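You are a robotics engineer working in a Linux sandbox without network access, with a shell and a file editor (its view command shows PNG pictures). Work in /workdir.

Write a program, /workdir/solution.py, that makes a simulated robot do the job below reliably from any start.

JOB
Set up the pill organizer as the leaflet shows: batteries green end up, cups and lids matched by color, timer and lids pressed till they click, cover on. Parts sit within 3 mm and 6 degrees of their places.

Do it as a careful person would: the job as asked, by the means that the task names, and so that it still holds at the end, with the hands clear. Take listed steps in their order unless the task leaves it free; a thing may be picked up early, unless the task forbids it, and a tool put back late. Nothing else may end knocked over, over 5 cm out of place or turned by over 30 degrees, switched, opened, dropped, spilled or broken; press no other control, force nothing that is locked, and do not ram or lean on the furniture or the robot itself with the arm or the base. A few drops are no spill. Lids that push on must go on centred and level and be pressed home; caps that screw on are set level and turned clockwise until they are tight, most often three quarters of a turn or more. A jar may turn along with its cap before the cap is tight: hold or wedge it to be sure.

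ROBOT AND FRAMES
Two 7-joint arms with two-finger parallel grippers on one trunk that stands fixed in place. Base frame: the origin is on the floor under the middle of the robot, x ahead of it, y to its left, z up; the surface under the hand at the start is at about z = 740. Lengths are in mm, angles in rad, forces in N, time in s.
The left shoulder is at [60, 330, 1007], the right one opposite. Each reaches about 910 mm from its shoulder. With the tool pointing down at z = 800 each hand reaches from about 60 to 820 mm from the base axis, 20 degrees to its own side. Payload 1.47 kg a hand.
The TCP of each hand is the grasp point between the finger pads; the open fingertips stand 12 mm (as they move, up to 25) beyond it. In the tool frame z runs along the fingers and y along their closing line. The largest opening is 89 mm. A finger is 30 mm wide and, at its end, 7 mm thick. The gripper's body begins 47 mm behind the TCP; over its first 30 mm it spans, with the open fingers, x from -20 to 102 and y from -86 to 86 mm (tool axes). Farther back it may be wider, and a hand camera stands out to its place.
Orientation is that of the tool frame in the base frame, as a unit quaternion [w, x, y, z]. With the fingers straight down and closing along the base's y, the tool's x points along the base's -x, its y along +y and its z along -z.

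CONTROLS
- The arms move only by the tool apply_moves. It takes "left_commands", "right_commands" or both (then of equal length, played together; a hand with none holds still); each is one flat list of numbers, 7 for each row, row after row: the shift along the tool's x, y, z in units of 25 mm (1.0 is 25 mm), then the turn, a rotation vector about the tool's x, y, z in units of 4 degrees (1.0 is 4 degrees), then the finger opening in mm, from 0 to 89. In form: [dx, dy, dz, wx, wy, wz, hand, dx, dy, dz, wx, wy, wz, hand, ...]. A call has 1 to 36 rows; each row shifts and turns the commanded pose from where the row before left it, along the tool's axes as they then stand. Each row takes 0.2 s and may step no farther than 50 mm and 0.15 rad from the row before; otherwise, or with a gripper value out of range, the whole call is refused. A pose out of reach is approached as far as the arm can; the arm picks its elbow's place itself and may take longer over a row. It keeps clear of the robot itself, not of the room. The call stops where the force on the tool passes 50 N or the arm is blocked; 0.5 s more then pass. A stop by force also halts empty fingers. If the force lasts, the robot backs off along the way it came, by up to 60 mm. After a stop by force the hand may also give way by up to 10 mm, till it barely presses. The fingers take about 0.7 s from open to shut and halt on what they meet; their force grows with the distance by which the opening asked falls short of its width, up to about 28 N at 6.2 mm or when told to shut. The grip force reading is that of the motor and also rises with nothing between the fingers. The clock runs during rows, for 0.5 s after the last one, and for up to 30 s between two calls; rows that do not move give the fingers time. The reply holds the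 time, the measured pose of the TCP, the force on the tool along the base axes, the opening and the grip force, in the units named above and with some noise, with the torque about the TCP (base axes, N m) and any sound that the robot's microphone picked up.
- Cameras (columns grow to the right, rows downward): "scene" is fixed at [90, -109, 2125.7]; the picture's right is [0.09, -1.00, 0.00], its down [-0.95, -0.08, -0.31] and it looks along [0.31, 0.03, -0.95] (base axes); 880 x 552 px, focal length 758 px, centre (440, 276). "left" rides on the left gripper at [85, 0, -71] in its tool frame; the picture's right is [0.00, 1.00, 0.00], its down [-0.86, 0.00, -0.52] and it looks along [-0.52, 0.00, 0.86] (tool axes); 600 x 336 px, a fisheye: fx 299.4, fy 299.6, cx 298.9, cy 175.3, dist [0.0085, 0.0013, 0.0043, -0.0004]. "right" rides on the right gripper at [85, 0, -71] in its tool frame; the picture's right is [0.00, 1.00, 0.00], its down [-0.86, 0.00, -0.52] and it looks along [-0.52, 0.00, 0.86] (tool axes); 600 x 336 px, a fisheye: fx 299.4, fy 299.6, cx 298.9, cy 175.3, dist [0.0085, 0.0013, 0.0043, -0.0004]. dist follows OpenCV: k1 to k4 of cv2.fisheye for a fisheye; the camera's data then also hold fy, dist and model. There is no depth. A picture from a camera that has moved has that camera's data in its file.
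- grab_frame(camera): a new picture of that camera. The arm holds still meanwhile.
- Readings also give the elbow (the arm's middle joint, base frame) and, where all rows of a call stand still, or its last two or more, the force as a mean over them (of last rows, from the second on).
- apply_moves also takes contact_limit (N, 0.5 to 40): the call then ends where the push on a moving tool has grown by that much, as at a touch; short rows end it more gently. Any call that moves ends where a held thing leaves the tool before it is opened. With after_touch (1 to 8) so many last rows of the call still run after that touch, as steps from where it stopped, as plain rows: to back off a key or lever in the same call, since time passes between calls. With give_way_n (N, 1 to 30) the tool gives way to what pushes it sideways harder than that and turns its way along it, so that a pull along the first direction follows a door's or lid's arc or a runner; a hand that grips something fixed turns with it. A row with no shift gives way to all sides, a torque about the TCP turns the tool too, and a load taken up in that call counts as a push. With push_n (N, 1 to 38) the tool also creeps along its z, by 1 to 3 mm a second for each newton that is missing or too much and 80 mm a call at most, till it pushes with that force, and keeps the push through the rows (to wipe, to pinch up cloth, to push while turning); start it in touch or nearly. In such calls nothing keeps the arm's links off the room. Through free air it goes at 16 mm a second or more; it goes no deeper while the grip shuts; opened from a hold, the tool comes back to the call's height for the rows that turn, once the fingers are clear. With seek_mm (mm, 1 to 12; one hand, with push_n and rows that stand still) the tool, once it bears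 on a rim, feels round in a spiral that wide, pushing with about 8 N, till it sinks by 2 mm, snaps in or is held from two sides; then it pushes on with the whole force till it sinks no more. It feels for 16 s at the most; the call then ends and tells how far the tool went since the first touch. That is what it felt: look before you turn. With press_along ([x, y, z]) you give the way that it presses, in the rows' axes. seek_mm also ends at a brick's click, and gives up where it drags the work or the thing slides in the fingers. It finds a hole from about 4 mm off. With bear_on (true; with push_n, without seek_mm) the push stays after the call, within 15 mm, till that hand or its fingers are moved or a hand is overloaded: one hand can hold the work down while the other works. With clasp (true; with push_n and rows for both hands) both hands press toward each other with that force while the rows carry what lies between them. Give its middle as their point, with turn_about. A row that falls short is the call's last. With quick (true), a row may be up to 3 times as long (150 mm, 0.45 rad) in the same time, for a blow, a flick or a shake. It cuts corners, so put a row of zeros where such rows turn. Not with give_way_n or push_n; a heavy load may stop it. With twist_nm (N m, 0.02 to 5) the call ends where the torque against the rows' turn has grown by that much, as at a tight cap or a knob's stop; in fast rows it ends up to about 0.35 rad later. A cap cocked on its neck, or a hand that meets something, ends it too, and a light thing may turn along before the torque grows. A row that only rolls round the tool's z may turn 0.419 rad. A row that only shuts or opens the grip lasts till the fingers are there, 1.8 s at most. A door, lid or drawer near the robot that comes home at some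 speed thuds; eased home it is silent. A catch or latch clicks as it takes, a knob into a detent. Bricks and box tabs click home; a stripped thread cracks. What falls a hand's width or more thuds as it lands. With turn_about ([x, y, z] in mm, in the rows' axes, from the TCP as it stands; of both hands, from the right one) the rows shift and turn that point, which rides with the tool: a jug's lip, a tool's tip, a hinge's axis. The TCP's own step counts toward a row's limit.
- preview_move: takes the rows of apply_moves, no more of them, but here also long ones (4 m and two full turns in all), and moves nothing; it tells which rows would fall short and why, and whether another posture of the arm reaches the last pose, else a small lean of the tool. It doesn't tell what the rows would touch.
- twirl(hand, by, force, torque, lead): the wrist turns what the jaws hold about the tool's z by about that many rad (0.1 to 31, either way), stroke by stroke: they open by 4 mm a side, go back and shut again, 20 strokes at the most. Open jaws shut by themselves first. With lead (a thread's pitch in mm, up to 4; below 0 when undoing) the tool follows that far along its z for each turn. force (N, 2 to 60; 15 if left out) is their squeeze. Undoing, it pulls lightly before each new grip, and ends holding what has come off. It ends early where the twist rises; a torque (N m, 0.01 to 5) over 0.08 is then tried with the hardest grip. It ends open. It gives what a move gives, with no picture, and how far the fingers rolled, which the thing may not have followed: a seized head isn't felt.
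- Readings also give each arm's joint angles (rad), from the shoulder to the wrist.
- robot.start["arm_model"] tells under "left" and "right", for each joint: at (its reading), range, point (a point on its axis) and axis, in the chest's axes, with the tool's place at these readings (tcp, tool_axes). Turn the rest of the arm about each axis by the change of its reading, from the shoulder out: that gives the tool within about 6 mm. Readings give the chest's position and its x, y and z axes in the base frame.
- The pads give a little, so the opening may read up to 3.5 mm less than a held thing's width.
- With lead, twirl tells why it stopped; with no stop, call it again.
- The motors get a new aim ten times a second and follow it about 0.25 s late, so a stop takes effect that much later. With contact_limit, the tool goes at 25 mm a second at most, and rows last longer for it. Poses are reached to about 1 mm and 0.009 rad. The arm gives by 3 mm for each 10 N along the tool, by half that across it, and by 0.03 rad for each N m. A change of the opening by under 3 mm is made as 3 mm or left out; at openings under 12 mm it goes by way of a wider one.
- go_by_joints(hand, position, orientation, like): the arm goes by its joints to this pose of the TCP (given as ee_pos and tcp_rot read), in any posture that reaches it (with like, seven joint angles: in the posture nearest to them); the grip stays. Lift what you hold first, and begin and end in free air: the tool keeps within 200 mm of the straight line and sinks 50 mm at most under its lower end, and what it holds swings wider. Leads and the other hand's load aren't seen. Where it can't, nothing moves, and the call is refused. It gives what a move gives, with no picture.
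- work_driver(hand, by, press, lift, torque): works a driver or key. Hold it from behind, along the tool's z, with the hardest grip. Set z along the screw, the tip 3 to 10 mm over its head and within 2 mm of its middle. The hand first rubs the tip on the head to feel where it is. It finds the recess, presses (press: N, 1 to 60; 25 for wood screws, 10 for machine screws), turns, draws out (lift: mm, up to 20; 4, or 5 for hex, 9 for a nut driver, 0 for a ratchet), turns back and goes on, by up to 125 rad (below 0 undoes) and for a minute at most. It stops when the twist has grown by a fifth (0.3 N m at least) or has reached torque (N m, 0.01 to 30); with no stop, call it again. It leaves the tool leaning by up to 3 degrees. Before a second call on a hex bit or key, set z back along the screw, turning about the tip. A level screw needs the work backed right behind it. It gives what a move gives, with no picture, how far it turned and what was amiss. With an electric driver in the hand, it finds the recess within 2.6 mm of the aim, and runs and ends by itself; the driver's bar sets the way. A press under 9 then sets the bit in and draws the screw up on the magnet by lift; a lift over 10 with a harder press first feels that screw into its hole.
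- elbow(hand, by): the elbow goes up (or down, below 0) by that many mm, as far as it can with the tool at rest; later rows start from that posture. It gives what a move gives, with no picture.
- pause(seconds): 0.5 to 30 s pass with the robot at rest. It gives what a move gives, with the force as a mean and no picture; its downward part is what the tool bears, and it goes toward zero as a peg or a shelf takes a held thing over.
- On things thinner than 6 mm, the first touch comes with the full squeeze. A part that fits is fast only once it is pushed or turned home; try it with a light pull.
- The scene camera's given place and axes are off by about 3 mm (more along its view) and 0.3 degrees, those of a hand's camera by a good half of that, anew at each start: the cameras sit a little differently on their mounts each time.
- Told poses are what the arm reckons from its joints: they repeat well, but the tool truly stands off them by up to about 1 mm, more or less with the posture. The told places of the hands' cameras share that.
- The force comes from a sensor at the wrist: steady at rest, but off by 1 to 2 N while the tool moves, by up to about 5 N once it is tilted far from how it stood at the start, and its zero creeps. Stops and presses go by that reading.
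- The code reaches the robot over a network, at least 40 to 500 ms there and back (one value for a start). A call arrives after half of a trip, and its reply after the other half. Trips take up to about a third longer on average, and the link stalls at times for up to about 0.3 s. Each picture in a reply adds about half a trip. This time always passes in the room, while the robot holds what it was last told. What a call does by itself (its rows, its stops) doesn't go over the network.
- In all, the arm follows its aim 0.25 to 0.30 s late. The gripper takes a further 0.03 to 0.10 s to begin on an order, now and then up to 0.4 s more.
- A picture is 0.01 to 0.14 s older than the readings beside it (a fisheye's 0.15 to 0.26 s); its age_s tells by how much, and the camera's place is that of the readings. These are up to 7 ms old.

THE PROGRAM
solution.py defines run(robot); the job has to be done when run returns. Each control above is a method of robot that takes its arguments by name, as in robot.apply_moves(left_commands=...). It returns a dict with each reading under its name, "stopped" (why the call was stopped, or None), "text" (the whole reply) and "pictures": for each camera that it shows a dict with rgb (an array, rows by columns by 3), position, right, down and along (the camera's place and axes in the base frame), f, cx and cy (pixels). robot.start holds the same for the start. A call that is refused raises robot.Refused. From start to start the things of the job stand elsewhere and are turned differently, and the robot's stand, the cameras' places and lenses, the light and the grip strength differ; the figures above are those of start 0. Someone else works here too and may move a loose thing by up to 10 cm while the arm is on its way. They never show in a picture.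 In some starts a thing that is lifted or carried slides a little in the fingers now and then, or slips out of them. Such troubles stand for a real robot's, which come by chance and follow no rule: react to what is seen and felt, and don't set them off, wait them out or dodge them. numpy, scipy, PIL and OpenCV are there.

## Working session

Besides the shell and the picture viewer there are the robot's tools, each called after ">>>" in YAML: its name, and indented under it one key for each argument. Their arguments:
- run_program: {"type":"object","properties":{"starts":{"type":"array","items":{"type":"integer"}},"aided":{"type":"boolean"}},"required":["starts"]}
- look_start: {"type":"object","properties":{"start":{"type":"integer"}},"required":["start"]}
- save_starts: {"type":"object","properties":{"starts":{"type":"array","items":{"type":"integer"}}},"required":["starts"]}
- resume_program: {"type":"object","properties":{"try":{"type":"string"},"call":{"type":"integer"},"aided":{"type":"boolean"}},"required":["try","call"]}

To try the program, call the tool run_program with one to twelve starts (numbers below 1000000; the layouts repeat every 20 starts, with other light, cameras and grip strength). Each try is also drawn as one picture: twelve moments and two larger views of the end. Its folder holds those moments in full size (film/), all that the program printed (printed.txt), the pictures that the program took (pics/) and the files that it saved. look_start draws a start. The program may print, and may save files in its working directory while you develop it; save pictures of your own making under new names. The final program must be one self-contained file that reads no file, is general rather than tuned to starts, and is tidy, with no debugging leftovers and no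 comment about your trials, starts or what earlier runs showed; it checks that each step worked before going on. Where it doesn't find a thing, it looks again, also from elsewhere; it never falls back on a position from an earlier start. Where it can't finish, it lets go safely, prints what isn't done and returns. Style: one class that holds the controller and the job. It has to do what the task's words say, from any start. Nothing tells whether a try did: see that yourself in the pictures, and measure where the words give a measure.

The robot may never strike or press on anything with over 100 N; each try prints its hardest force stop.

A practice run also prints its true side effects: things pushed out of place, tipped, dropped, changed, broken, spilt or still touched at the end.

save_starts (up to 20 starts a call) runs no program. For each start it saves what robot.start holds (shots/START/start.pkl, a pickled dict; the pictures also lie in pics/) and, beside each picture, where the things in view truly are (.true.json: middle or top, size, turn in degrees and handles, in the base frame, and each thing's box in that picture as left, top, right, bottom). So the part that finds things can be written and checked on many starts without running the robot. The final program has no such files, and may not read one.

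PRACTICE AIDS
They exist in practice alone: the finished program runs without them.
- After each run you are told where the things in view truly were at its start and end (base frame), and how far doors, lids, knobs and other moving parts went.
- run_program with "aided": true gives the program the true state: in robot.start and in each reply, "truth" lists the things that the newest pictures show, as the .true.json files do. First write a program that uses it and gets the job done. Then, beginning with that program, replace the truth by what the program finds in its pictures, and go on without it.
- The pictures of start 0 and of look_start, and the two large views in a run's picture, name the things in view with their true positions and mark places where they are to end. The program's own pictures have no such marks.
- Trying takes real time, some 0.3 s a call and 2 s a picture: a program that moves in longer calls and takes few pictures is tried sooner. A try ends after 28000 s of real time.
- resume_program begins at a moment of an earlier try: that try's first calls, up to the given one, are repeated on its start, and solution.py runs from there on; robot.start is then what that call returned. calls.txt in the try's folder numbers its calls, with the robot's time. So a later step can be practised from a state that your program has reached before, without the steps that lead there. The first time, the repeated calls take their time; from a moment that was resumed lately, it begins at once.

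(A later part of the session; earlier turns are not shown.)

```bash
cd /workdir; cat src/c_find.py src/d_plan.py
```

```text
# ---------------------------------------------------------------------------------- finding things

def level_grid(xs, ys, z):
    return np.stack([*np.meshgrid(xs, ys, indexing="ij"), np.full((len(xs), len(ys)), z)], -1)


def mean_over_views(views, images, points):
    """The mean of what the views that see these points show there, and how many views do."""
    total = count = 0
    for view, image in zip(views, images):
        pixels = project(view, points)
        seen = is_usable(view, pixels)
        total, count = total + sample(image, pixels) * seen, count + seen
    return total / np.maximum(count, 1), count


def find_base(views, seated, others=()):
    """Looks for the circle of the seven colours and fits the base to it."""
    cell, margin = 3.0, 24
    xs, ys = np.arange(200, 950, cell), np.arange(-450, 400, cell)
    disc = cv2.GaussianBlur(cv2.circle(np.zeros((25, 25), np.float32), (12, 12), 8, 1, -1), (0, 0), 1.2)
    presence = []
    for day, colour in enumerate(DAYS):
        z = TABLE + PLATE_HEIGHT + (17 if ("cup", day) in seated else 4)
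        share, _ = mean_over_views(views, [coloured(view, colour) for view in views], level_grid(xs, ys, z))
        presence.append(np.sqrt(np.abs(cv2.filter2D(share, -1, disc / disc.sum()))))
    best = (-1, None, None)
    for yaw in np.radians(np.arange(0, 360, 3)):
        axes, score = turned(UP * yaw), 0
        for day, image in enumerate(presence):
            i, j = np.round((axes @ seat_offset("cup", day))[:2] / cell).astype(int) + margin
            score = score + np.sqrt(image[i:i + len(xs) - 2 * margin, j:j + len(ys) - 2 * margin])
        i, j = np.unravel_index(score.argmax(), score.shape)
        if score[i, j] > best[0]:
            best = (score[i, j], np.array([xs[i + margin], ys[j + margin], TABLE + PLATE_HEIGHT]), axes)
    return fit(views, make_base(best[1], best[2], seated), (8, 8, 0, 0, 0, 0.1), others, (10, 6, 4, 3))


def find_leaflet(views, base):
    """Sweeps a leaning plane till the views agree on its print; gives the faces of the space it takes."""
    textures = []
    for view in views:
        grey = view.tones[..., 0]
        textures.append(np.clip(cv2.GaussianBlur(grey, (0, 0), 1.8) - cv2.GaussianBlur(grey, (0, 0), 5), -0.1, 0.1))
    feet, sideways, upward = np.arange(110, 380, 4.0), np.arange(-330, 330, 5.0), np.arange(15, 150, 8.0)
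    best = (-np.inf,)
    for yaw in np.radians(np.arange(-15, 15.1, 1.5)):
        back, along, _ = turned(UP * yaw).T
        slope = back * np.sin(LEAFLET_LEAN) + UP * np.cos(LEAFLET_LEAN)
        sheet = (sideways[:, None, None] * along + upward[:, None] * slope).reshape(-1, 3)
        points = (base.p - UP * PLATE_HEIGHT + feet[:, None, None] * back + sheet).astype(np.float32)
        layers = []
        for view, texture in zip(views, textures):
            pixels = project(view, points)
            layers.append(sample(texture, pixels) * is_usable(view, pixels))
        agreement = (sum(layers) ** 2 - sum(layer ** 2 for layer in layers)).sum(1)
        if agreement.max() > best[0]:
            best = (agreement.max(), base.p - UP * PLATE_HEIGHT + feet[agreement.argmax()] * back, back, along,
                    points[agreement.argmax()].reshape(len(sideways), -1, 3))
    _, foot, back, along, points = best
    busy, count = mean_over_views(views, [np.abs(texture) for texture in textures], points)
    busy = np.where((count > 0).sum(1) > 3, np.minimum(busy.sum(1) / np.maximum((count > 0).sum(1), 1), 0.02), 0.01)
    window = int(LEAFLET_WIDTH / 5)
    foot = foot + along * sideways[np.convolve(busy, np.ones(window), "valid").argmax() + window // 2]
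    front = UP * np.sin(LEAFLET_LEAN) - back * np.cos(LEAFLET_LEAN)
    half = LEAFLET_WIDTH / 2 + 8
    return [(front, foot), (along, foot + half * along), (-along, foot - half * along),
            (back, foot + 200 * back), (UP, foot + LEAFLET_HEIGHT * np.cos(LEAFLET_LEAN) * UP)]


def find_wall(views, base):
    """The wall that stands along the table's right edge, as the face of the space behind it."""
    xs, ys = np.arange(380, 900, 8.0), np.arange(base.p[1] - 800, base.p[1] - 400, 2.0)
    tone, count = zip(*(mean_over_views(views, [view.tones[..., k] for view in views], level_grid(xs, ys, TABLE))
                        for k in range(3)))
    tone, seen = np.stack(tone, -1), (count[0][:, 4:] > 0) & (count[0][:, 4:] == count[0][:, :-4])
    change = np.minimum(np.linalg.norm(tone[:, 4:] - tone[:, :-4], axis=2), 0.15) * seen
    return [(np.array([0.0, 1.0, 0.0]), np.array([0.0, ys[2 + change.sum(0).argmax()] + 5, 0.0]))]


def outside(faces, points):
    """About how far points are from the convex space that these faces bound; below 0 inside it."""
    return np.max([(points - point) @ normal for normal, point in faces], 0)


def blobs(view, mask, z):
    """The patches of a mask, each with its middle on a level plane, its pixels and its area face on."""
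    count, labels, stats, middles = cv2.connectedComponentsWithStats(mask.astype(np.uint8))
    for number in np.flatnonzero(stats[1:, cv2.CC_STAT_AREA] >= 7) + 1:
        place = at_height(view, middles[number], z)
        scale = np.linalg.norm(place - view.p) / view.f[0]
        yield place, np.argwhere(labels == number)[:, ::-1], stats[number, cv2.CC_STAT_AREA] * scale ** 2


def guesses(view):
    """The parts that the coloured patches of a picture might be."""
    for day, colour in enumerate(DAYS):
        for kind, z in (("cup", TABLE + 15), ("lid", TABLE + 10)):
            for place, _, area in blobs(view, coloured(view, colour), z):
                if 250 < area < 2800:
                    yield [make_part(kind, day, (*place[:2], TABLE + KINDS[kind].height / 2))]
    for place, _, area in blobs(view, coloured(view, LIME), TABLE + 43):
        if 30 < area < 450:
            yield [make_part("battery", None, (*place[:2], TABLE + 25.2))]
    for place, _, area in blobs(view, coloured(view, TEAL), TABLE + 79):
        if 250 < area < 1400:
            yield [make_part("cover", None, (*place[:2], TABLE + 44))]
    for place, _, area in blobs(view, coloured(view, DOT), TABLE + 35):
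        if 25 < area < 200:
            turns = [turned(UP * yaw) for yaw in np.arange(16) * np.pi / 8]
            yield [make_part("timer", None, place - axes @ [DOT_OFFSET, 0, 17.5], axes) for axes in turns]


def hue_of(views, part):
    """The median hue on a part's largest piece and the share of it that is coloured."""
    _, _, radius, _, low, high = part.pieces[0, :6]
    angles = np.arange(24) * np.pi / 12
    points = [(0.8 * radius * np.cos(a), 0.8 * radius * np.sin(a), z) for a in angles for z in (low + 2, high)]
    hues, total = [], 1
    for view in views:
        pixels = project(view, part.p + np.array(points) @ part.R.T)
        columns, rows = np.round(pixels[is_usable(view, pixels)]).astype(int).T
        hues.extend(view.hsv[rows, columns, 0][colourful(view)[rows, columns]])
        total += len(rows)
    nominal = DAYS[part.day][1]
    return nominal + (np.median(hue_gap(np.array(hues), nominal)) if hues else 180), len(hues) / total


def hue_misfits(hue):
    return np.array([(hue_gap(hue, colour[1]) / colour[2]) ** 2 for colour in DAYS])


def find_parts(views, barriers, base):
    """The loose parts on the table that the views agree on, the clearest first."""
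    def is_open(view, place):
        sight = view.p + np.linspace(0, 1, 30)[:, None] * (place - view.p)
        return (all(outside(faces, sight).min() > 0 for faces in barriers) and np.hypot(*place[:2]) < 1150
                and place[0] > 180 and np.linalg.norm((place - base.p)[:2]) > PLATE_RADIUS)

    tried, found = [], []
    for view in views:
        for options in guesses(view):
            part = options[0]
            if not is_open(view, part.p) or any(suits(old, (part.kind, part.day)) and apart(old, part) < 5 for old in tried):
                continue
            tried.append(part)
            if len(options) > 1:
                part = max(options, key=lambda option: support(views, option, within=3)[0])
            freedom = (6, 6, 0, 0, 0, 0.5 * (part.kind == "timer"))
            part = fit(views, part, freedom, reaches=(7, 3.5))
            if 0.25 < part.score < 0.7:
                part = fit(views, part, freedom, reaches=(4, 2.5))
            tried.append(part)
            if part.score > 0.45 and is_open(view, part.p):
                found.append(part)
    parts = []
    for part in sorted(found, key=merit, reverse=True):
        if all(apart(part, other) > 0.7 * (KINDS[part.kind].radius + KINDS[other.kind].radius) for other in parts):
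            parts.append(part)
    return parts


def apart(one, other):
    return np.linalg.norm((one.p - other.p)[:2])


def merit(part):
    return part.score * part.count / (part.count + 40)


def match_days(views, parts, days):
    """Gives each of these days the cup or lid whose hue suits it, and drops the others."""
    hues = [hue_of(views, part) for part in parts]
    cost = np.array([hue_misfits(hue)[days] + 3 * (1 - part.score) + 2 * max(0.6 - share, 0)
                     for part, (hue, share) in zip(parts, hues)]).reshape(len(parts), len(days))
    return [changed(parts[row], day=days[column], pieces=make_part(parts[row].kind, days[column], UP).pieces)
            for row, column in zip(*linear_sum_assignment(np.minimum(cost, 4))) if cost[row, column] < 4]


def find_clutter(views, bodies):
    """Low columns on whatever else is coloured and stands on the table."""
    swollen = [changed(body, pieces=body.pieces + [0, 0, 5, 0, -3, 3, 0, 0, 0]) for body in bodies]
    images = []
    for view in views:
        image = colourful(view, 0.27)
        rows, columns = np.nonzero(image)
        image[rows, columns] = first_hit(view.p, rays(view, np.stack([columns, rows], 1)), swollen) < 0
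        images.append(image)
    grid = level_grid(np.arange(200, 1000, 10.0), np.arange(-800, 600, 10.0), TABLE + 18)
    share, _ = mean_over_views(views, images, grid)
    cells = grid[cv2.medianBlur((share > 0.4).astype(np.uint8), 3) > 0]
    return np.array([[x, y, 9.0, 0.0, TABLE + 22] for x, y, _ in cells]).reshape(-1, 5)


# ---------------------------------------------------------------------------------- the hand's poses
# A pose is (x, y, z, yaw, tilt). The fingers always close along a level line; the camera's side of
# the hand faces the yaw, and the tilt swings the fingers towards that side.

YAWS = np.radians(np.arange(-130, 131, 10.0))
TILTS = np.radians(np.arange(-20, 56, 5.0))
ALL_TILTS = np.radians(np.arange(-35, 81, 5.0))
CRUISE = TABLE + 150
HOVER = 55.0


def axes_of(poses):
    cos, sin, upright, lean = np.cos(poses[..., 3]), np.sin(poses[..., 3]), np.cos(poses[..., 4]), np.sin(poses[..., 4])
    return np.stack([np.stack([upright * cos, upright * sin, lean], -1), np.stack([sin, -cos, 0 * cos], -1),
                     np.stack([lean * cos, lean * sin, -upright], -1)], -1)


def forward_of(pose):
    return np.array([np.cos(pose[3]), np.sin(pose[3]), 0.0])


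def shifted(poses, by):
    return poses + np.pad(by, (0, 2))


def between(start, end, step=30.0):
    """Poses from one to another, one for each row, setting out and arriving gently."""
    count = int(np.ceil(max(np.linalg.norm((end - start)[:3]) / step, np.linalg.norm((end - start)[3:]) / 0.088)))
    count = max(count, 3) if np.abs(end - start).max() > 0.002 else 1
    return start + (end - start) * (1 - np.cos(np.pi * np.arange(1, count + 1) / count))[:, None] / 2


def round_about(start, end, centre, radius):
    """Corners that lead from one pose round a circle to just outside of another pose."""
    first, last = (complex(*(pose[:2] - centre[:2])) for pose in (start, end))
    sweep = np.angle(last * first.conjugate())
    shares = np.linspace(0, 1, int(abs(sweep) / 0.7) + 2)[1:]
    places = np.interp(shares, [0, 1], [max(abs(first), radius), radius]) * np.exp(1j * (np.angle(first) + sweep * shares))
    corners = start + shares[:, None] * (end - start)
    corners[:, :2] = centre[:2] + np.stack([places.real, places.imag], 1)
    return list(corners)


@functools.lru_cache(200)
def hand_points(opening):
    """Points on the fingers, the gripper's body, its camera and the wrist, in the tool frame."""
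    span = max(opening / 2 + 42, 55)
    boxes = [((-22, 22), (-span, span), (-77, -45)), ((-38, 38), (-55, 55), (-150, -60)),
             ((-62, -38), (-25, 25), (-122, -76)), ((38, 113), (-22, 22), (-102, -60))]
    angles = np.arange(16) * np.pi / 8
    wrist = [(60 * np.cos(angle), 60 * np.sin(angle), z) for angle in angles for z in (-150, -200, -250, -300)]
    return np.vstack([*finger_boxes(opening), *(box_surface(*box, 16) for box in boxes), wrist])


def load_points(held):
    """Points on both ends of a held part, in the tool frame."""
    kind = KINDS[held.kind]
    angles = np.linspace(0, 2 * np.pi, int(12 + kind.radius / 2), endpoint=False)
    circle = np.stack([np.cos(angles), np.sin(angles), 0 * angles], 1)
    return held.p + np.vstack([kind.radius * circle - kind.height / 2 * UP, kind.grip * circle + kind.height / 2 * UP]) @ held.R.T


def tips_at(width, tilt):
    """The point between the fingertips, towards their lower corner, that grips are laid out from."""
    return np.array([-np.clip(20 * np.sin(tilt), -10, 10), 0, fingertip(width)])


def grip_on(part, tilt):
    """An upright part as it will lie in the tool frame when a hand with this tilt takes it."""
    kind, axes = KINDS[part.kind], axes_of(np.array([0, 0, 0, 0, tilt]))
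    return changed(part, p=tips_at(2 * kind.grip, tilt) - (kind.height / 2 - kind.bite) * UP @ axes, R=axes.T,
                   width=2 * kind.grip)


def any_grips_on(part, yaw):
    """The ways to take a part that lies anyhow, by its sides or by its ends, with a hand at this yaw.

    Each has a cost, the hand's pose, the opening to come down with and the part in the tool frame.
    """
    kind, axis = KINDS[part.kind], part.R[:, 2]
    closing = axes_of(np.array([0, 0, 0, yaw, 0]))[:, 1]
    skew, (low, high) = closing @ axis, (part.pieces[0, 4], part.pieces[:, 5].max())
    if abs(skew) < 0.36:
        width, aligned, error = 2 * kind.grip, unit(axis - skew * closing), abs(skew)
        contacts = np.arange(low + 0.5, high, 1.0)[:, None] * aligned
    elif abs(skew) > 0.93 and part.kind != "cover":
        width, aligned, error = kind.height, np.sign(skew) * closing, np.sqrt(1 - min(skew ** 2, 1))
        contacts = np.arange(5 - kind.grip, kind.grip, 1.0)[:, None] * UP
    else:
        return
    middle = (low + high) / 2
    opening = 2 * kind.grip * np.sqrt(1 - min(skew ** 2, 1)) + (high - low) * abs(skew) + 9
    for tilt, ahead, depth in itertools.product(ALL_TILTS[:20:2], (-16, -8, 0, 8, 16), (-12, -6, -1, 2, 4, 7, 11)):
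        pose = np.array([0, 0, 0, yaw, tilt])
        axes, tips = axes_of(pose), tips_at(width, tilt)
        pose[:3] = part.p + middle * axis + ahead * forward_of(pose) - depth * UP - axes @ tips
        centre = (part.p + middle * (axis - aligned) - pose[:3]) @ axes
        x, _, z = (centre + contacts @ axes).T
        hold = np.clip(np.minimum(15 - np.abs(x), np.minimum(tips[2] - z, z - tips[2] + 35)) / 4, 0, 1).sum()
        if hold > 3:
            turn = Rotation.align_vectors([aligned @ axes], [UP])[0].as_matrix()
            yield (6 / hold) ** 2 + (error / 0.2) ** 2, pose, opening, changed(part, p=centre, R=turn, width=width)


def ways_down(held):
    """For each tilt, the cost of letting go of a part with it on the table, and the TCP's height for that.

    It is best left upright or leaning so little that it rights itself, and next best on its side.
    Leaning farther than that, it may end upside down.
    """
    kind, ups = KINDS[held.kind], np.stack([np.sin(ALL_TILTS), 0 * ALL_TILTS, -np.cos(ALL_TILTS)])
    lean = np.arccos(np.clip(held.R[:, 2] @ ups, -1, 1))
    below = -(load_points(held) @ ups).min(0)
    height = np.maximum(below, 2 - (hand_points(held.width) @ ups).min(0))
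    fall = height - below
    rights = (lean < kind.lean) & (fall < 22 * kind.lean)
    sideways = 14 + ((lean - np.pi / 2) / 0.45) ** 2 + 12 * (lean > np.radians(93))
    return np.where(rights, 3 * (lean / kind.lean) ** 2, sideways) + fall / 6, height


def holding_at(held, middle, yaw, tilt):
    """The poses in which the hand holds a part with its middle at this place."""
    poses = np.stack(np.broadcast_arrays(0.0, 0.0, 0.0, yaw, tilt), -1)
    poses[..., :3] = middle - axes_of(poses) @ held.p
    return poses


def columns_of(body):
    """The upright cylinders (x, y, outer and inner radius, top) that a body takes up."""
    pieces = body.pieces
    if body.kind == "cover":
        pieces = np.vstack([pieces, piece(KINDS["cover"].radius, -44, 24, GREY)])
    middles = body.p + np.column_stack([pieces[:, :2], pieces[:, 4:6].mean(1)]) @ body.R.T
    half, lean = (pieces[:, 5] - pieces[:, 4]) / 2, np.hypot(*body.R[:2, 2])
    return np.column_stack([middles[:, :2], pieces[:, 2] + lean * half, pieces[:, 3],
                            middles[:, 2] + half * abs(body.R[2, 2]) + lean * pieces[:, 2]])


def beside_columns(points, columns):
    """How far each point is, on the level, from each column."""
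    distance = np.hypot(points[:, :1] - columns[:, 0], points[:, 1:2] - columns[:, 1])
    return np.maximum(distance - columns[:, 2], np.where(columns[:, 3] > 0, columns[:, 3], -np.inf) - distance)


def clearance(poses, points, columns, barriers):
    """For each pose, how far points of the tool frame stay from the things on the table."""
    world = poses[:, None, :3] + points @ axes_of(poses).swapaxes(1, 2)
    gaps = np.min([outside(faces, world) for faces in barriers] + [3 * (world[..., 2] - TABLE)], 0).min(1)
    for number, cloud in enumerate(world):
        cloud = cloud[cloud[:, 2] < columns[:, 4].max() + 30]
        extent = np.linalg.norm(cloud[:, :2] - poses[number, :2], axis=1).max(initial=0)
        near = columns[np.hypot(*(columns[:, :2] - poses[number, :2]).T) < columns[:, 2] + extent + 30]
        cloud = cloud[cloud[:, 2] < near[:, 4].max(initial=0) + 30]
        across, above = beside_columns(cloud, near), cloud[:, 2:] - near[:, 4]
        gap = np.where((across > 0) & (above > 0), np.hypot(across, above), np.maximum(across, above))
        gaps[number] = min(gaps[number], gap.min(initial=30))
    return gaps


def crowding(gaps, wanted=9.0):
    return np.where(gaps < 0.5, np.inf, (np.maximum(wanted - gaps, 0) / 3) ** 2)
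```

```bash
cd /workdir; cat src/b_vision.py; cat rec.py dv.py; cat harness.py; cat x_drop.py x_res.py
```

```text
# ---------------------------------------------------------------------------------- pictures

def camera_axes(picture):
    u, _, v = np.linalg.svd(np.array([picture["right"], picture["down"], picture["along"]], float).T)
    return u @ v


def make_view(picture, tcp, opening, mount, correction):
    """A white-balanced fisheye picture with the poses of its camera and of the tool."""
    rgb = np.asarray(picture["rgb"], np.float32) / 255
    sample = rgb[::3, ::3].reshape(-1, 3)
    high, low = sample.max(1), sample.min(1)
    neutral = sample[(high > 0.35) & (high < 0.96) & (high - low < 0.25 * high)]
    if len(neutral) > 100:
        rgb = rgb / np.median(neutral / neutral.mean(1, keepdims=True), 0)
    axes = camera_axes(picture)
    tool = SimpleNamespace(p=np.array(tcp, float), R=axes @ mount.R.T)
    view = SimpleNamespace(p=tool.p + tool.R @ mount.p, R=axes, tool=tool, k=np.array(picture["dist"]),
                           f=np.array([picture["f"], picture["fy"]]), c=np.array([picture["cx"], picture["cy"]]),
                           tones=tones(rgb).astype(np.float32),
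                           hsv=cv2.cvtColor(cv2.GaussianBlur(rgb, (0, 0), 0.8), cv2.COLOR_RGB2HSV))
    view = remounted(view, correction)
    usable = np.zeros(rgb.shape[:2], np.uint8)
    cv2.circle(usable, (int(view.c[0]), int(view.c[1])), int(1.07 * view.f[0]), 1, -1)
    usable[:3] = usable[-3:] = usable[:, :3] = usable[:, -3:] = 0
    for box in finger_boxes(opening, 1.5):
        corners = project(view, tool.p + box @ tool.R.T)
        cv2.fillConvexPoly(usable, cv2.convexHull(np.round(corners).astype(np.int32)), 0)
    view.usable = usable > 0
    return view


def remounted(view, correction):
    """The view with its camera shifted and turned on its mount."""
    return changed(view, p=view.p + view.R @ correction[:3], R=view.R @ turned(correction[3:]))


def tones(rgb):
    """Brightness and two colour differences, which count more than it does."""
    return np.asarray(rgb) @ np.array([[0.33, 1.0, 0.58], [0.45, -1.0, 0.58], [0.22, 0.0, -1.16]])


def lens(view, angle):
    square = angle * angle
    return 1 + square * (view.k[0] + square * (view.k[1] + square * (view.k[2] + square * view.k[3])))


def project(view, points):
    local = (points - view.p) @ view.R
    across = np.hypot(local[..., 0], local[..., 1]) + 1e-9
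    angle = np.arctan2(across, local[..., 2])
    return local[..., :2] * (angle * lens(view, np.minimum(angle, 1.5)) / across)[..., None] * view.f + view.c


def rays(view, pixels):
    offset = (pixels - view.c) / view.f
    radius = np.hypot(offset[..., :1], offset[..., 1:]) + 1e-9
    angle = radius
    for _ in range(4):
        angle = radius / lens(view, np.minimum(angle, 1.5))
    return np.concatenate([offset * np.sin(angle) / radius, np.cos(angle)], -1) @ view.R.T


def at_height(view, pixels, z):
    """The points of a level plane that these pixels show."""
    directions = rays(view, pixels)
    return view.p + directions * (z - view.p[2]) / np.minimum(directions[..., 2:], -1e-3)


def sample(image, pixels):
    return cv2.remap(image.astype(np.float32, copy=False), pixels.astype(np.float32), None, cv2.INTER_LINEAR)


def is_usable(view, pixels):
    columns, rows = np.round(pixels[..., 0]).astype(int), np.round(pixels[..., 1]).astype(int)
    return view.usable[rows.clip(0, view.usable.shape[0] - 1), columns.clip(0, view.usable.shape[1] - 1)]


def hue_gap(a, b):
    return (a - b + 180) % 360 - 180


def colourful(view, floor=0.22):
    saturation, value = view.hsv[..., 1], view.hsv[..., 2]
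    return view.usable & (saturation * value > floor * (value + 0.12))


def coloured(view, colour):
    return colourful(view) & (np.abs(hue_gap(view.hsv[..., 0], colour[1])) < colour[2])


# ---------------------------------------------------------------------------------- outline fitting

def depths(origins, directions, body):
    """How far each ray goes till it meets each piece of a body; infinitely far where it misses."""
    x, y, outer, inner, low, high = body.pieces[:, :6].T
    start, (dx, dy, dz) = ((np.atleast_2d(vectors) @ body.R).T[:, :, None] for vectors in (origins - body.p, directions))
    flat = dx * dx + dy * dy + 1e-12
    nearest = (dx * (x - start[0]) + dy * (y - start[1])) / flat
    miss = ((x - start[0]) ** 2 + (y - start[1]) ** 2) / flat - nearest ** 2
    wall, bore = (np.sqrt(np.maximum(radius ** 2 / flat - miss, 0)) for radius in (outer, inner))
    first, second = (low - start[2]) / (dz + 1e-12), (high - start[2]) / (dz + 1e-12)
    enter = np.maximum(nearest - wall, np.minimum(first, second))
    leave = np.minimum(nearest + wall, np.maximum(first, second))
    enter = np.where(np.abs(enter - nearest) < bore, nearest + bore, enter)
    return np.where((enter < leave) & (enter > 0), enter, np.inf)


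def first_hit(origin, directions, bodies):
    """For each ray the number of the piece that it meets first, counted through all bodies, or -1."""
    reach = np.hstack([depths(origin, directions, body) for body in bodies])
    return np.where(np.isfinite(reach.min(1)), reach.argmin(1), -1)


def palette_of(bodies):
    """The colours of the bodies' pieces, with the table's at the end."""
    return np.vstack([body.pieces[:, 6:] for body in bodies] + [GREY])


def outline(view, body, others=()):
    """The visible points of a body's outline, their normals in the picture and the change of tone there."""
    eye = (view.p - body.p) @ body.R
    points, tangents, owners = [], [], []
    for number, (x, y, outer, inner, low, high) in enumerate(body.pieces[:, :6]):
        for radius, z in itertools.product((outer, inner) if inner else (outer,), (low, high)):
            angles = np.linspace(0, 2 * np.pi, int(np.clip(2.5 * radius, 24, 100)), endpoint=False)
            cos, sin = np.cos(angles), np.sin(angles)
            points.append(np.stack([x + radius * cos, y + radius * sin, np.full_like(cos, z)], 1))
            tangents.append(np.stack([-sin, cos, 0 * cos], 1))
            owners.append(np.full(len(cos), number))
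        distance, heights = np.hypot(eye[0] - x, eye[1] - y), np.arange(low + 2, high - 1, 2.5)
        for side in (-1, 1) if distance > 1.2 * outer else ():
            angle = np.arctan2(eye[1] - y, eye[0] - x) + side * np.arccos(outer / distance)
            points.append([x + outer * np.cos(angle), y + outer * np.sin(angle), 0] + heights[:, None] * UP)
            tangents.append(np.tile(UP, (len(heights), 1)))
            owners.append(np.full(len(heights), number))
    points, tangents, owners = np.vstack(points), np.vstack(tangents), np.concatenate(owners)
    pixels = project(view, body.p + points @ body.R.T)
    normals = unit(project(view, body.p + (points + 0.1 * tangents) @ body.R.T) - pixels)[:, ::-1] * [1, -1]
    keep = np.flatnonzero(is_usable(view, pixels + 2 * normals) & is_usable(view, pixels - 2 * normals))
    bodies = [body, *others]

    def beside(step):
        return first_hit(view.p, rays(view, pixels[keep] + step * normals[keep]), bodies)

    behind, ahead = beside(-0.15), beside(0.15)
    edge = (behind != ahead) & ((behind == owners[keep]) | (ahead == owners[keep]))
    keep, behind, ahead = keep[edge], behind[edge], ahead[edge]
    palette = tones(palette_of(bodies))
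    change = palette[ahead] - palette[behind]
    clear = (beside(-2) == behind) & (beside(2) == ahead) & (np.linalg.norm(change, axis=1) > 0.1)
    return SimpleNamespace(points=points[keep[clear]], normals=normals[keep[clear]], change=change[clear])


def find_edges(view, pixels, edge, reach):
    """How far along its normal each point's edge lies in the picture, and its strength for the light there."""
    steps = np.arange(-reach - 1, reach + 1.01, 0.25)
    line = pixels[:, None] + edge.normals[:, None] * steps[:, None]
    profile, steps = sample(view.tones, line), steps[4:-4]
    slope = (profile[:, 8:] - profile[:, :-8]) * unit(edge.change)[:, None]
    brightness = np.where(np.abs(edge.change[:, :1]) < 0.3, np.abs(slope[..., 0]), slope[..., 0])
    response = (brightness + slope[..., 1] + slope[..., 2]) * is_usable(view, line[:, 4:-4])
    best = (response * (1 - 0.3 * np.abs(steps) / reach)).argmax(1)
    strength = response[np.arange(len(best)), best]
    weight = np.maximum(response - 0.6 * strength[:, None], 0) * (np.abs(steps - steps[best][:, None]) < 1.6)
    light = np.minimum(profile[..., 0].mean(1) * 1.5 + 0.15, 1)
    return (weight * steps).sum(1) / (weight.sum(1) + 1e-9), strength / light


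def support(views, body, others=(), within=1.3):
    """The share of a body's outline that the pictures show where it should be, and its point count."""
    found = total = 0
    for view in views:
        edge = outline(view, body, others)
        if len(edge.points):
            offset, strength = find_edges(view, project(view, body.p + edge.points @ body.R.T), edge, within + 2)
            found += np.sum((np.abs(offset) < within) & (strength > 0.045))
            total += len(offset)
    return found / (total + 8), total


def fit(views, body, freedom, others=(), reaches=(8, 4, 2.5, 2.5), frame=np.eye(3)):
    """Moves a body till its outline lies on the pictures' edges.

    freedom tells how far it may be off along and round the three axes of frame, and may go on
    with the same for the camera's mount. The result carries its score and the mount's correction.
    """
    freedom = np.pad(np.array(freedom, float), (0, 12 - len(freedom)))
    free, values = freedom > 0, np.zeros(np.count_nonzero(freedom))

    def posed(values):
        change = np.zeros(12)
        change[free] = values * freedom[free]
        return changed(body, p=body.p + frame @ change[:3], R=turned(frame @ change[3:6]) @ body.R,
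                       correction=change[6:])

    def pixels_of(view, moved, edge):
        return project(remounted(view, moved.correction) if free[6] else view, moved.p + edge.points @ moved.R.T)

    for reach in reaches:
        moved, seen = posed(values), []
        for view in views:
            edge = outline(remounted(view, moved.correction), moved, others)
            if len(edge.points) >= 6:
                seen.append((view, edge))
        if not seen:
            break
        nudged = [posed(values + nudge) for nudge in 0.01 * np.eye(len(values))]
        offsets, weights, slopes = [], [], []
        for view, edge in seen:
            pixels = pixels_of(view, moved, edge)
            offset, strength = find_edges(view, pixels, edge, reach)
            offsets.append(offset)
            weights.append(np.clip(strength / 0.2, 0, 1) ** 2)
            slopes.append([((pixels_of(view, other, edge) - pixels) * edge.normals).sum(1) / 0.01 for other in nudged])
        offsets, weights, slopes = np.concatenate(offsets), np.concatenate(weights), np.hstack(slopes)
        step = np.zeros(len(values))
        for tolerance in np.geomspace(reach, reach / 5, 8):
            weighted = slopes * weights / (1 + ((offsets - step @ slopes) / tolerance) ** 2)
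            step = np.linalg.solve(weighted @ slopes.T + np.eye(len(values)), weighted @ offsets - values)
        values = values + step
    moved = posed(values)
    moved.score, moved.count = support([remounted(view, moved.correction) for view in views], moved, others)
    return moved

from dv import *
import re
def records(run):
    out=[]
    with open(f'runs/{run}/record.pkl','rb') as f:
        while True:
            try: out.append(pickle.load(f))
            except EOFError: return out
class Rec:
    def __init__(s,run,corr=None):
        s.r=records(run); s.start=s.r[0][2]; s.mount={h:mount_of(s.start,h) for h in HANDS}
        s.log=open(f'runs/{run}/log.txt').read(); s.corr=corr or {h:np.zeros(6) for h in HANDS}
        if corr is None:
            for h,a,b in re.findall(r'calibrate \((\w+)\).*?correction \[(.*?)\] \[(.*?)\]',s.log,re.S):
                s.corr[h]=np.r_[np.array(a.split(),float),np.radians(np.array(b.split(),float))]
        s.pics=[i for i,x in enumerate(s.r) if x[0]=='grab_frame']
    def view(s,i):
        h=s.r[i][1]['camera']; st=[x[2] for x in s.r[:i] if x[0]!='grab_frame'][-1]; pic=s.r[i][2]['pictures'][h]
        v=make_view(pic,st[h+'_ee_pos'],st[h+'_gripper_width'],s.mount[h],s.corr[h]); v.rgb=pic['rgb']; v.hand=h; v.call=i; return v
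    def recal(s):
        """corrections for the new make_view"""
        num=lambda t:np.array(re.findall(r'-?\d+\.?\d*',t),float)
        for h,blk in re.findall(r'> calibrate \((\w+)\)(.*?)correction',s.log,re.S):
            s.corr[h]=np.zeros(6); vs=[s.view(int(c)) for c in re.findall(r'#(\d+)\s+pic',blk)]
            p=num(re.search(r'fit base\[(.*?)\]',blk)[1])
            b=max((fit(vs,make_base(p,turned(UP*np.radians(y)),[]),(5,5,0,0,0,0.05,2,2,2,.008,.008,.008),reaches=(10,6,3,2.5)) for y in (173,179)),key=lambda b:b.score)
            s.corr[h]=b.correction; s.base=b
        return s
import pickle, numpy as np, cv2, json, glob, time
from sol import *
import sol
np.set_printoptions(suppress=True,linewidth=200,precision=2)
def qm(q): return Rotation.from_quat([q[1],q[2],q[3],q[0]]).as_matrix()
def mount_of(start,h):
    R=qm(start[h+'_tcp_rot']); pic=start['pictures'][h]
    return SimpleNamespace(p=(np.array(pic['position'])-start[h+'_ee_pos'])@R,R=R.T@camera_axes(pic))
def loadv(f,s,h,w,corr=np.zeros(6)):
    d=pickle.load(open(f,'rb')); v=make_view(d,mount_of(pickle.load(open(f'shots/{s}/start.pkl','rb')),h),corr,w); v.rgb=d['rgb']; return v
def draw(v,bodies,others=(),sc=2,crop=None,gamma=0.7):
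    im=(255*(v.rgb[:,:,::-1]/255.)**gamma).astype(np.uint8)
    im[~v.usable]=im[~v.usable]//2+np.array([60,0,0],np.uint8)
    im=cv2.resize(im,None,fx=sc,fy=sc,interpolation=cv2.INTER_CUBIC)
    for b in bodies:
        e=outline(v,b,[o for o in others if o is not b])
        if not len(e.points): continue
        px=project(v,b.p+e.points@b.R.T); off,st=find_edges(v,px,e,3.3)
        for u,o,s in zip(px,off,st):
            cv2.circle(im,(int(round((u[0]+.5)*sc-.5)),int(round((u[1]+.5)*sc-.5))),1 if sc>1.5 else 0,(0,255,0) if abs(o)<1.3 and s>0.045 else (255,0,255),-1)
    if crop is not None:
        c,h=crop; u=project(v,np.array(c,float))*sc; im=cv2.getRectSubPix(im,(int(2*h*sc),int(2*h*sc)),(float(u[0]),float(u[1])))
    return im
def montage(ims,cols,out='v/a.png'):
    h=max(i.shape[0] for i in ims); w=max(i.shape[1] for i in ims)
    ims=[cv2.copyMakeBorder(i,0,h-i.shape[0],0,w-i.shape[1],0) for i in ims]
    while len(ims)%cols: ims.append(ims[0]*0)
    cv2.imwrite(out,np.vstack([np.hstack(ims[i:i+cols]) for i in range(0,len(ims),cols)]))


# ======================= development harness (not part of the final program)
import pickle as _pk, time as _tm, functools as _ft, traceback as _tb
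np.set_printoptions(suppress=True, linewidth=200, precision=2)
_LOG = None; _DEPTH = [0]; _NP = [0]; _T = [0.0]; _NC = [0]
def log(*a):
    if _LOG is not None: print('%6.1f #%d' % (_T[0], _NC[0]), ' ' * _DEPTH[0], *a, file=_LOG, flush=True)
class _Rec:
    def __init__(s, r): s._r = r; s.start = r.start; s.Refused = r.Refused; s.f = open('record.pkl', 'wb'); _pk.dump(('start', {}, dict(r.start)), s.f)
    def __getattr__(s, name):
        def call(**k):
            try: out = getattr(s._r, name)(**k)
            except s.Refused as e:
                log('REFUSED', name, e); raise
            _NC[0] += 1
            _pk.dump((name, k, dict(out)), s.f); s.f.flush()
            if name == 'grab_frame':
                _NP[0] += 1; log('pic', _NP[0], k['camera'])
            else:
                _T[0] = out['time_s']
                h = k.get('hand') or ('left' if 'left_commands' in k else 'right')
                extra = [l for l in out['text'].split('\n') if l and not l.startswith(('left_', 'right_', 'chest', 'time', 'left joints allow', 'right joints allow'))]
                log('.', name[:5], h[0], len(k.get(h + '_commands', [])) // 7, {a: b for a, b in k.items() if a in ('contact_limit', 'push_n', 'seek_mm')} or '', out[h + '_ee_pos'], 'w', out[h + '_gripper_width'], 'F', out[h + '_ft_force'], 'j', np.round(out[h + '_joint angles'], 1), [e[:70] for e in extra] or '')
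            return out
        return call
def _short(x):
    if isinstance(x, SimpleNamespace) and hasattr(x, 'kind'):
        lean = np.degrees(np.arccos(np.clip(x.R[2, 2], -1, 1)))
        return '%s%s%s l%.1f' % (x.kind, getattr(x, 'day', '') if getattr(x, 'day', None) is not None else '', x.p, lean) + (' s%.2f/%d' % (x.score, x.count) if hasattr(x, 'score') else '')
    if isinstance(x, SimpleNamespace): return 'view'
    if isinstance(x, np.ndarray): return str(x) if x.size < 8 else 'arr%s' % (x.shape,)
    if isinstance(x, (list, tuple)): return '(' + ', '.join(_short(y) for y in x[:6]) + ')'
    if isinstance(x, (float, np.floating)): return '%.2f' % x
    return str(x)
def _wrap(name):
    f = getattr(OrganizerJob, name)
    @_ft.wraps(f)
    def g(self, *a, **k):
        log('>', name, _short(a)); _DEPTH[0] += 1
        try: out = f(self, *a, **k)
        except Exception as e:
            _DEPTH[0] -= 1; log('! ', name, repr(e)); raise
        _DEPTH[0] -= 1
        if out is not None and name not in ('calibrate',): log('<', name, _short(out))
        if name == 'calibrate': log('correction', self.corrections[a[0]][:3], np.degrees(self.corrections[a[0]][3:]))
        if name == 'gauge': log('held', _short(self.held[a[0]]))
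        if name == 'take_stock':
            log('base', _short(self.base), 'clutter', len(self.clutter))
            for p in self.loose: log('  ', _short(p))
        return out
    setattr(OrganizerJob, name, g)
for _n in 'prepare survey take_stock calibrate plan_grasp pick gauge sight place seat lower feel let_go inspect clear_hands fit_part straighten_arm recover hunt look_round plan_rescue plan_put_down rescue put_down press_in_seat press'.split() + globals().get('MORE', []):
    if hasattr(OrganizerJob, _n): _wrap(_n)
_fit = fit
def fit(views, body, freedom, *a, **k):
    out = _fit(views, body, freedom, *a, **k)
    if len(views) <= 3 and not _QUIET[0]: log('fit', _short(out), 'd', out.p - body.p)
    return out
_QUIET = [False]
_find_parts = find_parts
def find_parts(*a, **k):
    _QUIET[0] = True
    try: return _find_parts(*a, **k)
    finally: _QUIET[0] = False
_find_strays = find_strays
def find_strays(*a, **k):
    _QUIET[0] = True
    try: out = _find_strays(*a, **k)
    finally: _QUIET[0] = False
    for o in out[:2]: log('pose', '[%d]' % len(a[0]), _short(o), 'axis', o.R[:, 2], 'top %.2f' % (shows_top(a[0], o, a[2]) if o.kind in ('cup', 'lid', 'timer') else 0))
    return out
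_is_in_seat = is_in_seat
def is_in_seat(*a):
    out = _is_in_seat(*a); log('in_seat', out); return out
def run(robot):
    global _LOG
    _LOG = open('log.txt', 'w'); t = _tm.time()
    try: globals().get('DEV', lambda r: OrganizerJob(r).run())(_Rec(robot))
    except Exception:
        log(_tb.format_exc()); print(_tb.format_exc()[-600:])
    print('sim %.0f s real %.0f s pics %d' % (_T[0], _tm.time() - t, _NP[0]))

def restore(robot, name):
    st = _pk.load(open('/workdir/snaps/%s.pkl' % name, 'rb')); live = robot.start
    robot.start = st.pop('start'); job = OrganizerJob(robot); vars(job).update(st)
    if 'left_ee_pos' in live: job.state = live
    for hand in HANDS: job.sync(hand)
    _NC[0] = int(name.split('_')[-1])
    return job

def bare(robot, run):
    live = robot.start; robot.start = _pk.load(open('/workdir/runs/%s/record.pkl' % run, 'rb'))[2]
    job = OrganizerJob(robot); job.state = live
    for hand in HANDS: job.sync(hand)
    return job
def DEV(robot):
    global STEPS
    job = OrganizerJob(robot); rnd = np.random.default_rng(int(abs(robot.start['right_ee_pos'][0] * 977 + robot.start['left_ee_pos'][1] * 131)) + SEED)
    job.prepare(); every = list(STEPS); d = int(rnd.integers(7)); e = (d + 1) % 7
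    plan = rnd.choice(PLANS)
    if plan == 'A': todo = drops = every[:3]
    elif plan == 'B': todo = [('cup', e), ('cup', d), ('lid', d)]; drops = todo[1:] + todo[:1]
    elif plan == 'L': todo = [('cup', e), ('cup', d), ('lid', d), ('lid', e)]; drops = todo[2:]
    else: todo = [('cup', e), ('cup', d), ('cup', (d + 3) % 7), ('cover', 0)]; drops = todo[3:] * 2
    drops = list(drops); place = job.place; print('plan', plan)
    def dropping(hand, step):
        if step not in drops: return place(hand, step)
        drops.remove(step); held = job.held[hand]; start = job.poses[hand]
        _, pose = job.seat_stance(hand, held, step, start[4]); share = rnd.uniform(0.35, 1.0)
        goal = start + share * (pose - start); goal[:2] += rnd.normal(0, 6, 2)
        lean = rnd.choice(LEANS) * (0.2 if step[0] == 'cover' else 1); goal[4] = min(goal[4] + lean, 1.1)
        job.openings[hand] = 0.0
        for z in np.arange(pose[2] + 10, 950, 4):
            goal[2] = z
            if clearance(goal[None], np.vstack([hand_points(held.width + 25), load_points(held)]), job.columns(), job.barriers)[0] > 22: break
        job.travel(hand, goal); job.held[hand] = None; job.set_fingers(hand, held.width + 25); job.held[hand] = held
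        log('DROP', step, goal); job.lose_load(hand)
    job.place = dropping
    for step in todo:
        for attempt in range(7):
            try:
                if attempt: job.recover(step, attempt - 1)
                if step not in job.seated: job.fit_part(step)
                print(step, 'done after', attempt); break
            except (RuntimeError, robot.Refused) as trouble: log('TROUBLE', trouble)
        else:
            print(step, 'FAILED'); break
SEED = 1; PLANS = list('AAABBLLLC'); LEANS = [0, 0.5, 0.8, 1.1]
def DEV(robot):
    job = bare(robot, RUN); job.seated = list(SEATED); job.prepare()
    for step in TODO:
        for attempt in range(6):
            try:
                if attempt or step == TODO[0]: job.recover(step, attempt)
                if step not in job.seated: job.fit_part(step)
                print(step, 'done after', attempt); break
            except (RuntimeError, robot.Refused) as trouble: log('TROUBLE', trouble); print(trouble)
        else:
            print(step, 'FAILED'); break
RUN='017_start5'; SEATED=[('cup',1),('cup',0)]; TODO=[('lid',0)]
```

```bash
cd /workdir; ls runs | tail -30; d=$(ls -d runs/021*start4*); grep -n "TROUBLE\|DROP\|take_stock\|hunt\|rescue" $d/log.txt | cut -c1-220 | tail -50
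```

```text
017_start5
017_start6
017_start7
017_start8
018_start5
019_start5
020_start20
020_start21
020_start22
020_start23
020_start24
020_start25
020_start26
020_start27
020_start28
020_start29
020_start30
020_start31
021_start11
021_start13
021_start14
021_start15
021_start16
021_start17
021_start18
021_start19
021_start3
021_start4
021_start8
021_start9
304: 440.7 #144  TROUBLE it slipped out of the fingers
332: 484.2 #167   > take_stock ((view, view, view, view, view, view), None)
350: 484.2 #167   > hunt (battery1[0. 0. 0.] l0.0, (view, view, view, view, view, view))
365: 543.7 #176   < hunt (battery1[694.2   38.09 746.74] l90.4 s0.90/297, (view, view, view, view))
368: 543.7 #176   > plan_rescue (battery1[694.2   38.09 746.74] l90.4 s0.90/297)
369: 543.7 #176   < plan_rescue (right, [684.91  34.   770.16   0.42   0.26], 23.00, battery1[ 3.74 -0.   25.25] l74.6 s0.90/297)
370: 543.7 #176   > rescue (battery1[694.2   38.09 746.74] l90.4 s0.90/297, right, [684.91  34.   770.16   0.42   0.26], 23.00, battery1[ 3.74 -0.   25.25] l74.6 s0.90/297)
390: 589.0 #186  TROUBLE the battery had to be put on a free spot first
419: 637.1 #210   > take_stock ((view, view, view, view, view, view), None)
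437: 637.1 #210   > hunt (battery1[0. 0. 0.] l0.0, (view, view, view, view, view, view))
451: 684.7 #218   < hunt (battery1[631.06 101.19 746.48] l90.2 s0.91/320, (view, view, view, view))
454: 684.7 #218   > plan_rescue (battery1[631.06 101.19 746.48] l90.2 s0.91/320)
455: 684.7 #218   < plan_rescue (left, [644.45 111.25 769.9    0.64  -0.26], 23.00, battery1[-10.12  -0.    26.95] l104.8 s0.91/320)
456: 684.7 #218   > rescue (battery1[631.06 101.19 746.48] l90.2 s0.91/320, left, [644.45 111.25 769.9    0.64  -0.26], 23.00, battery1[-10.12  -0.    26.95] l104.8 s0.91/320)
474: 752.6 #226  TROUBLE the battery had to be put on a free spot first
503: 799.2 #250   > take_stock ((view, view, view, view, view, view), None)
521: 799.2 #250   > hunt (battery1[0. 0. 0.] l0.0, (view, view, view, view, view, view))
536: 852.0 #259   < hunt (battery1[626.51 251.77 747.03] l89.8 s0.91/328, (view, view, view, view))
539: 852.0 #259   > plan_rescue (battery1[626.51 251.77 747.03] l89.8 s0.91/328)
540: 852.0 #259   < plan_rescue (left, [642.46 246.62 770.44  -0.32  -0.26], 31.30, battery1[-10.12   0.    26.95] l105.2 s0.91/328)
541: 852.0 #259   > rescue (battery1[626.51 251.77 747.03] l89.8 s0.91/328, left, [642.46 246.62 770.44  -0.32  -0.26], 31.30, battery1[-10.12   0.    26.95] l105.2 s0.91/328)
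553: 895.7 #264   !  rescue RuntimeError('it slipped out of the fingers')
555: 895.7 #264  TROUBLE it slipped out of the fingers
582: 937.1 #286   > take_stock ((view, view, view, view, view, view), None)
600: 937.1 #286   > hunt (battery1[0. 0. 0.] l0.0, (view, view, view, view, view, view))
614: 979.5 #294   < hunt (battery1[638.01 270.88 746.75] l89.7 s0.94/304, (view, view, view, view))
617: 979.5 #294   > plan_rescue (battery1[638.01 270.88 746.75] l89.7 s0.94/304)
618: 979.5 #294   < plan_rescue (left, [646.53 268.92 770.16  -0.23  -0.26], 23.00, battery1[-2.39 -0.   24.88] l105.3 s0.94/304)
619: 979.5 #294   > rescue (battery1[638.01 270.88 746.75] l89.7 s0.94/304, left, [646.53 268.92 770.16  -0.23  -0.26], 23.00, battery1[-2.39 -0.   24.88] l105.3 s0.94/304)
637:1017.5 #302  TROUBLE the battery had to be put on a free spot first
666:1062.4 #326   > take_stock ((view, view, view, view, view, view), None)
760:1132.4 #353   DROP ('timer', 0) [611.48 -85.41 863.63   0.42   0.8 ]
762:1132.4 #353  TROUBLE it slipped out of the fingers
793:1183.1 #379   > take_stock ((view, view, view, view, view, view), None)
810:1183.1 #379   > hunt (timer0[0. 0. 0.] l0.0, (view, view, view, view, view, view))
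826:1235.8 #388   < hunt (timer0[773.65 -80.35 757.5 ] l180.0 s0.60/356, (view, view, view, view))
829:1235.8 #388   > plan_rescue (timer0[773.65 -80.35 757.5 ] l180.0 s0.60/356)
830:1235.8 #388   < plan_rescue (right, [761.47 -84.78 772.08   0.35   0.96], 57.40, timer0[-4.51 -0.   18.97] l55.0 s0.60/356)
831:1235.8 #388   > rescue (timer0[773.65 -80.35 757.5 ] l180.0 s0.60/356, right, [761.47 -84.78 772.08   0.35   0.96], 57.40, timer0[-4.51 -0.   18.97] l55.0 s0.60/356)
852:1286.4 #398  TROUBLE the timer had to be put on a free spot first
880:1333.0 #421   > take_stock ((view, view, view, view, view, view), None)
907:1345.7 #423  TROUBLE it is not where it was
938:1393.2 #448   > take_stock ((view, view, view, view, view, view), None)
966:1410.1 #451  TROUBLE it is not where it was
994:1453.0 #474   > take_stock ((view, view, view, view, view, view), None)
1022:1467.0 #477  TROUBLE it is not where it was
1050:1510.1 #500   > take_stock ((view, view, view, view, view, view), None)
1078:1525.2 #503  TROUBLE it is not where it was
1106:1568.4 #526   > take_stock ((view, view, view, view, view, view), None)
1133:1584.8 #528  TROUBLE it is not where it was
```

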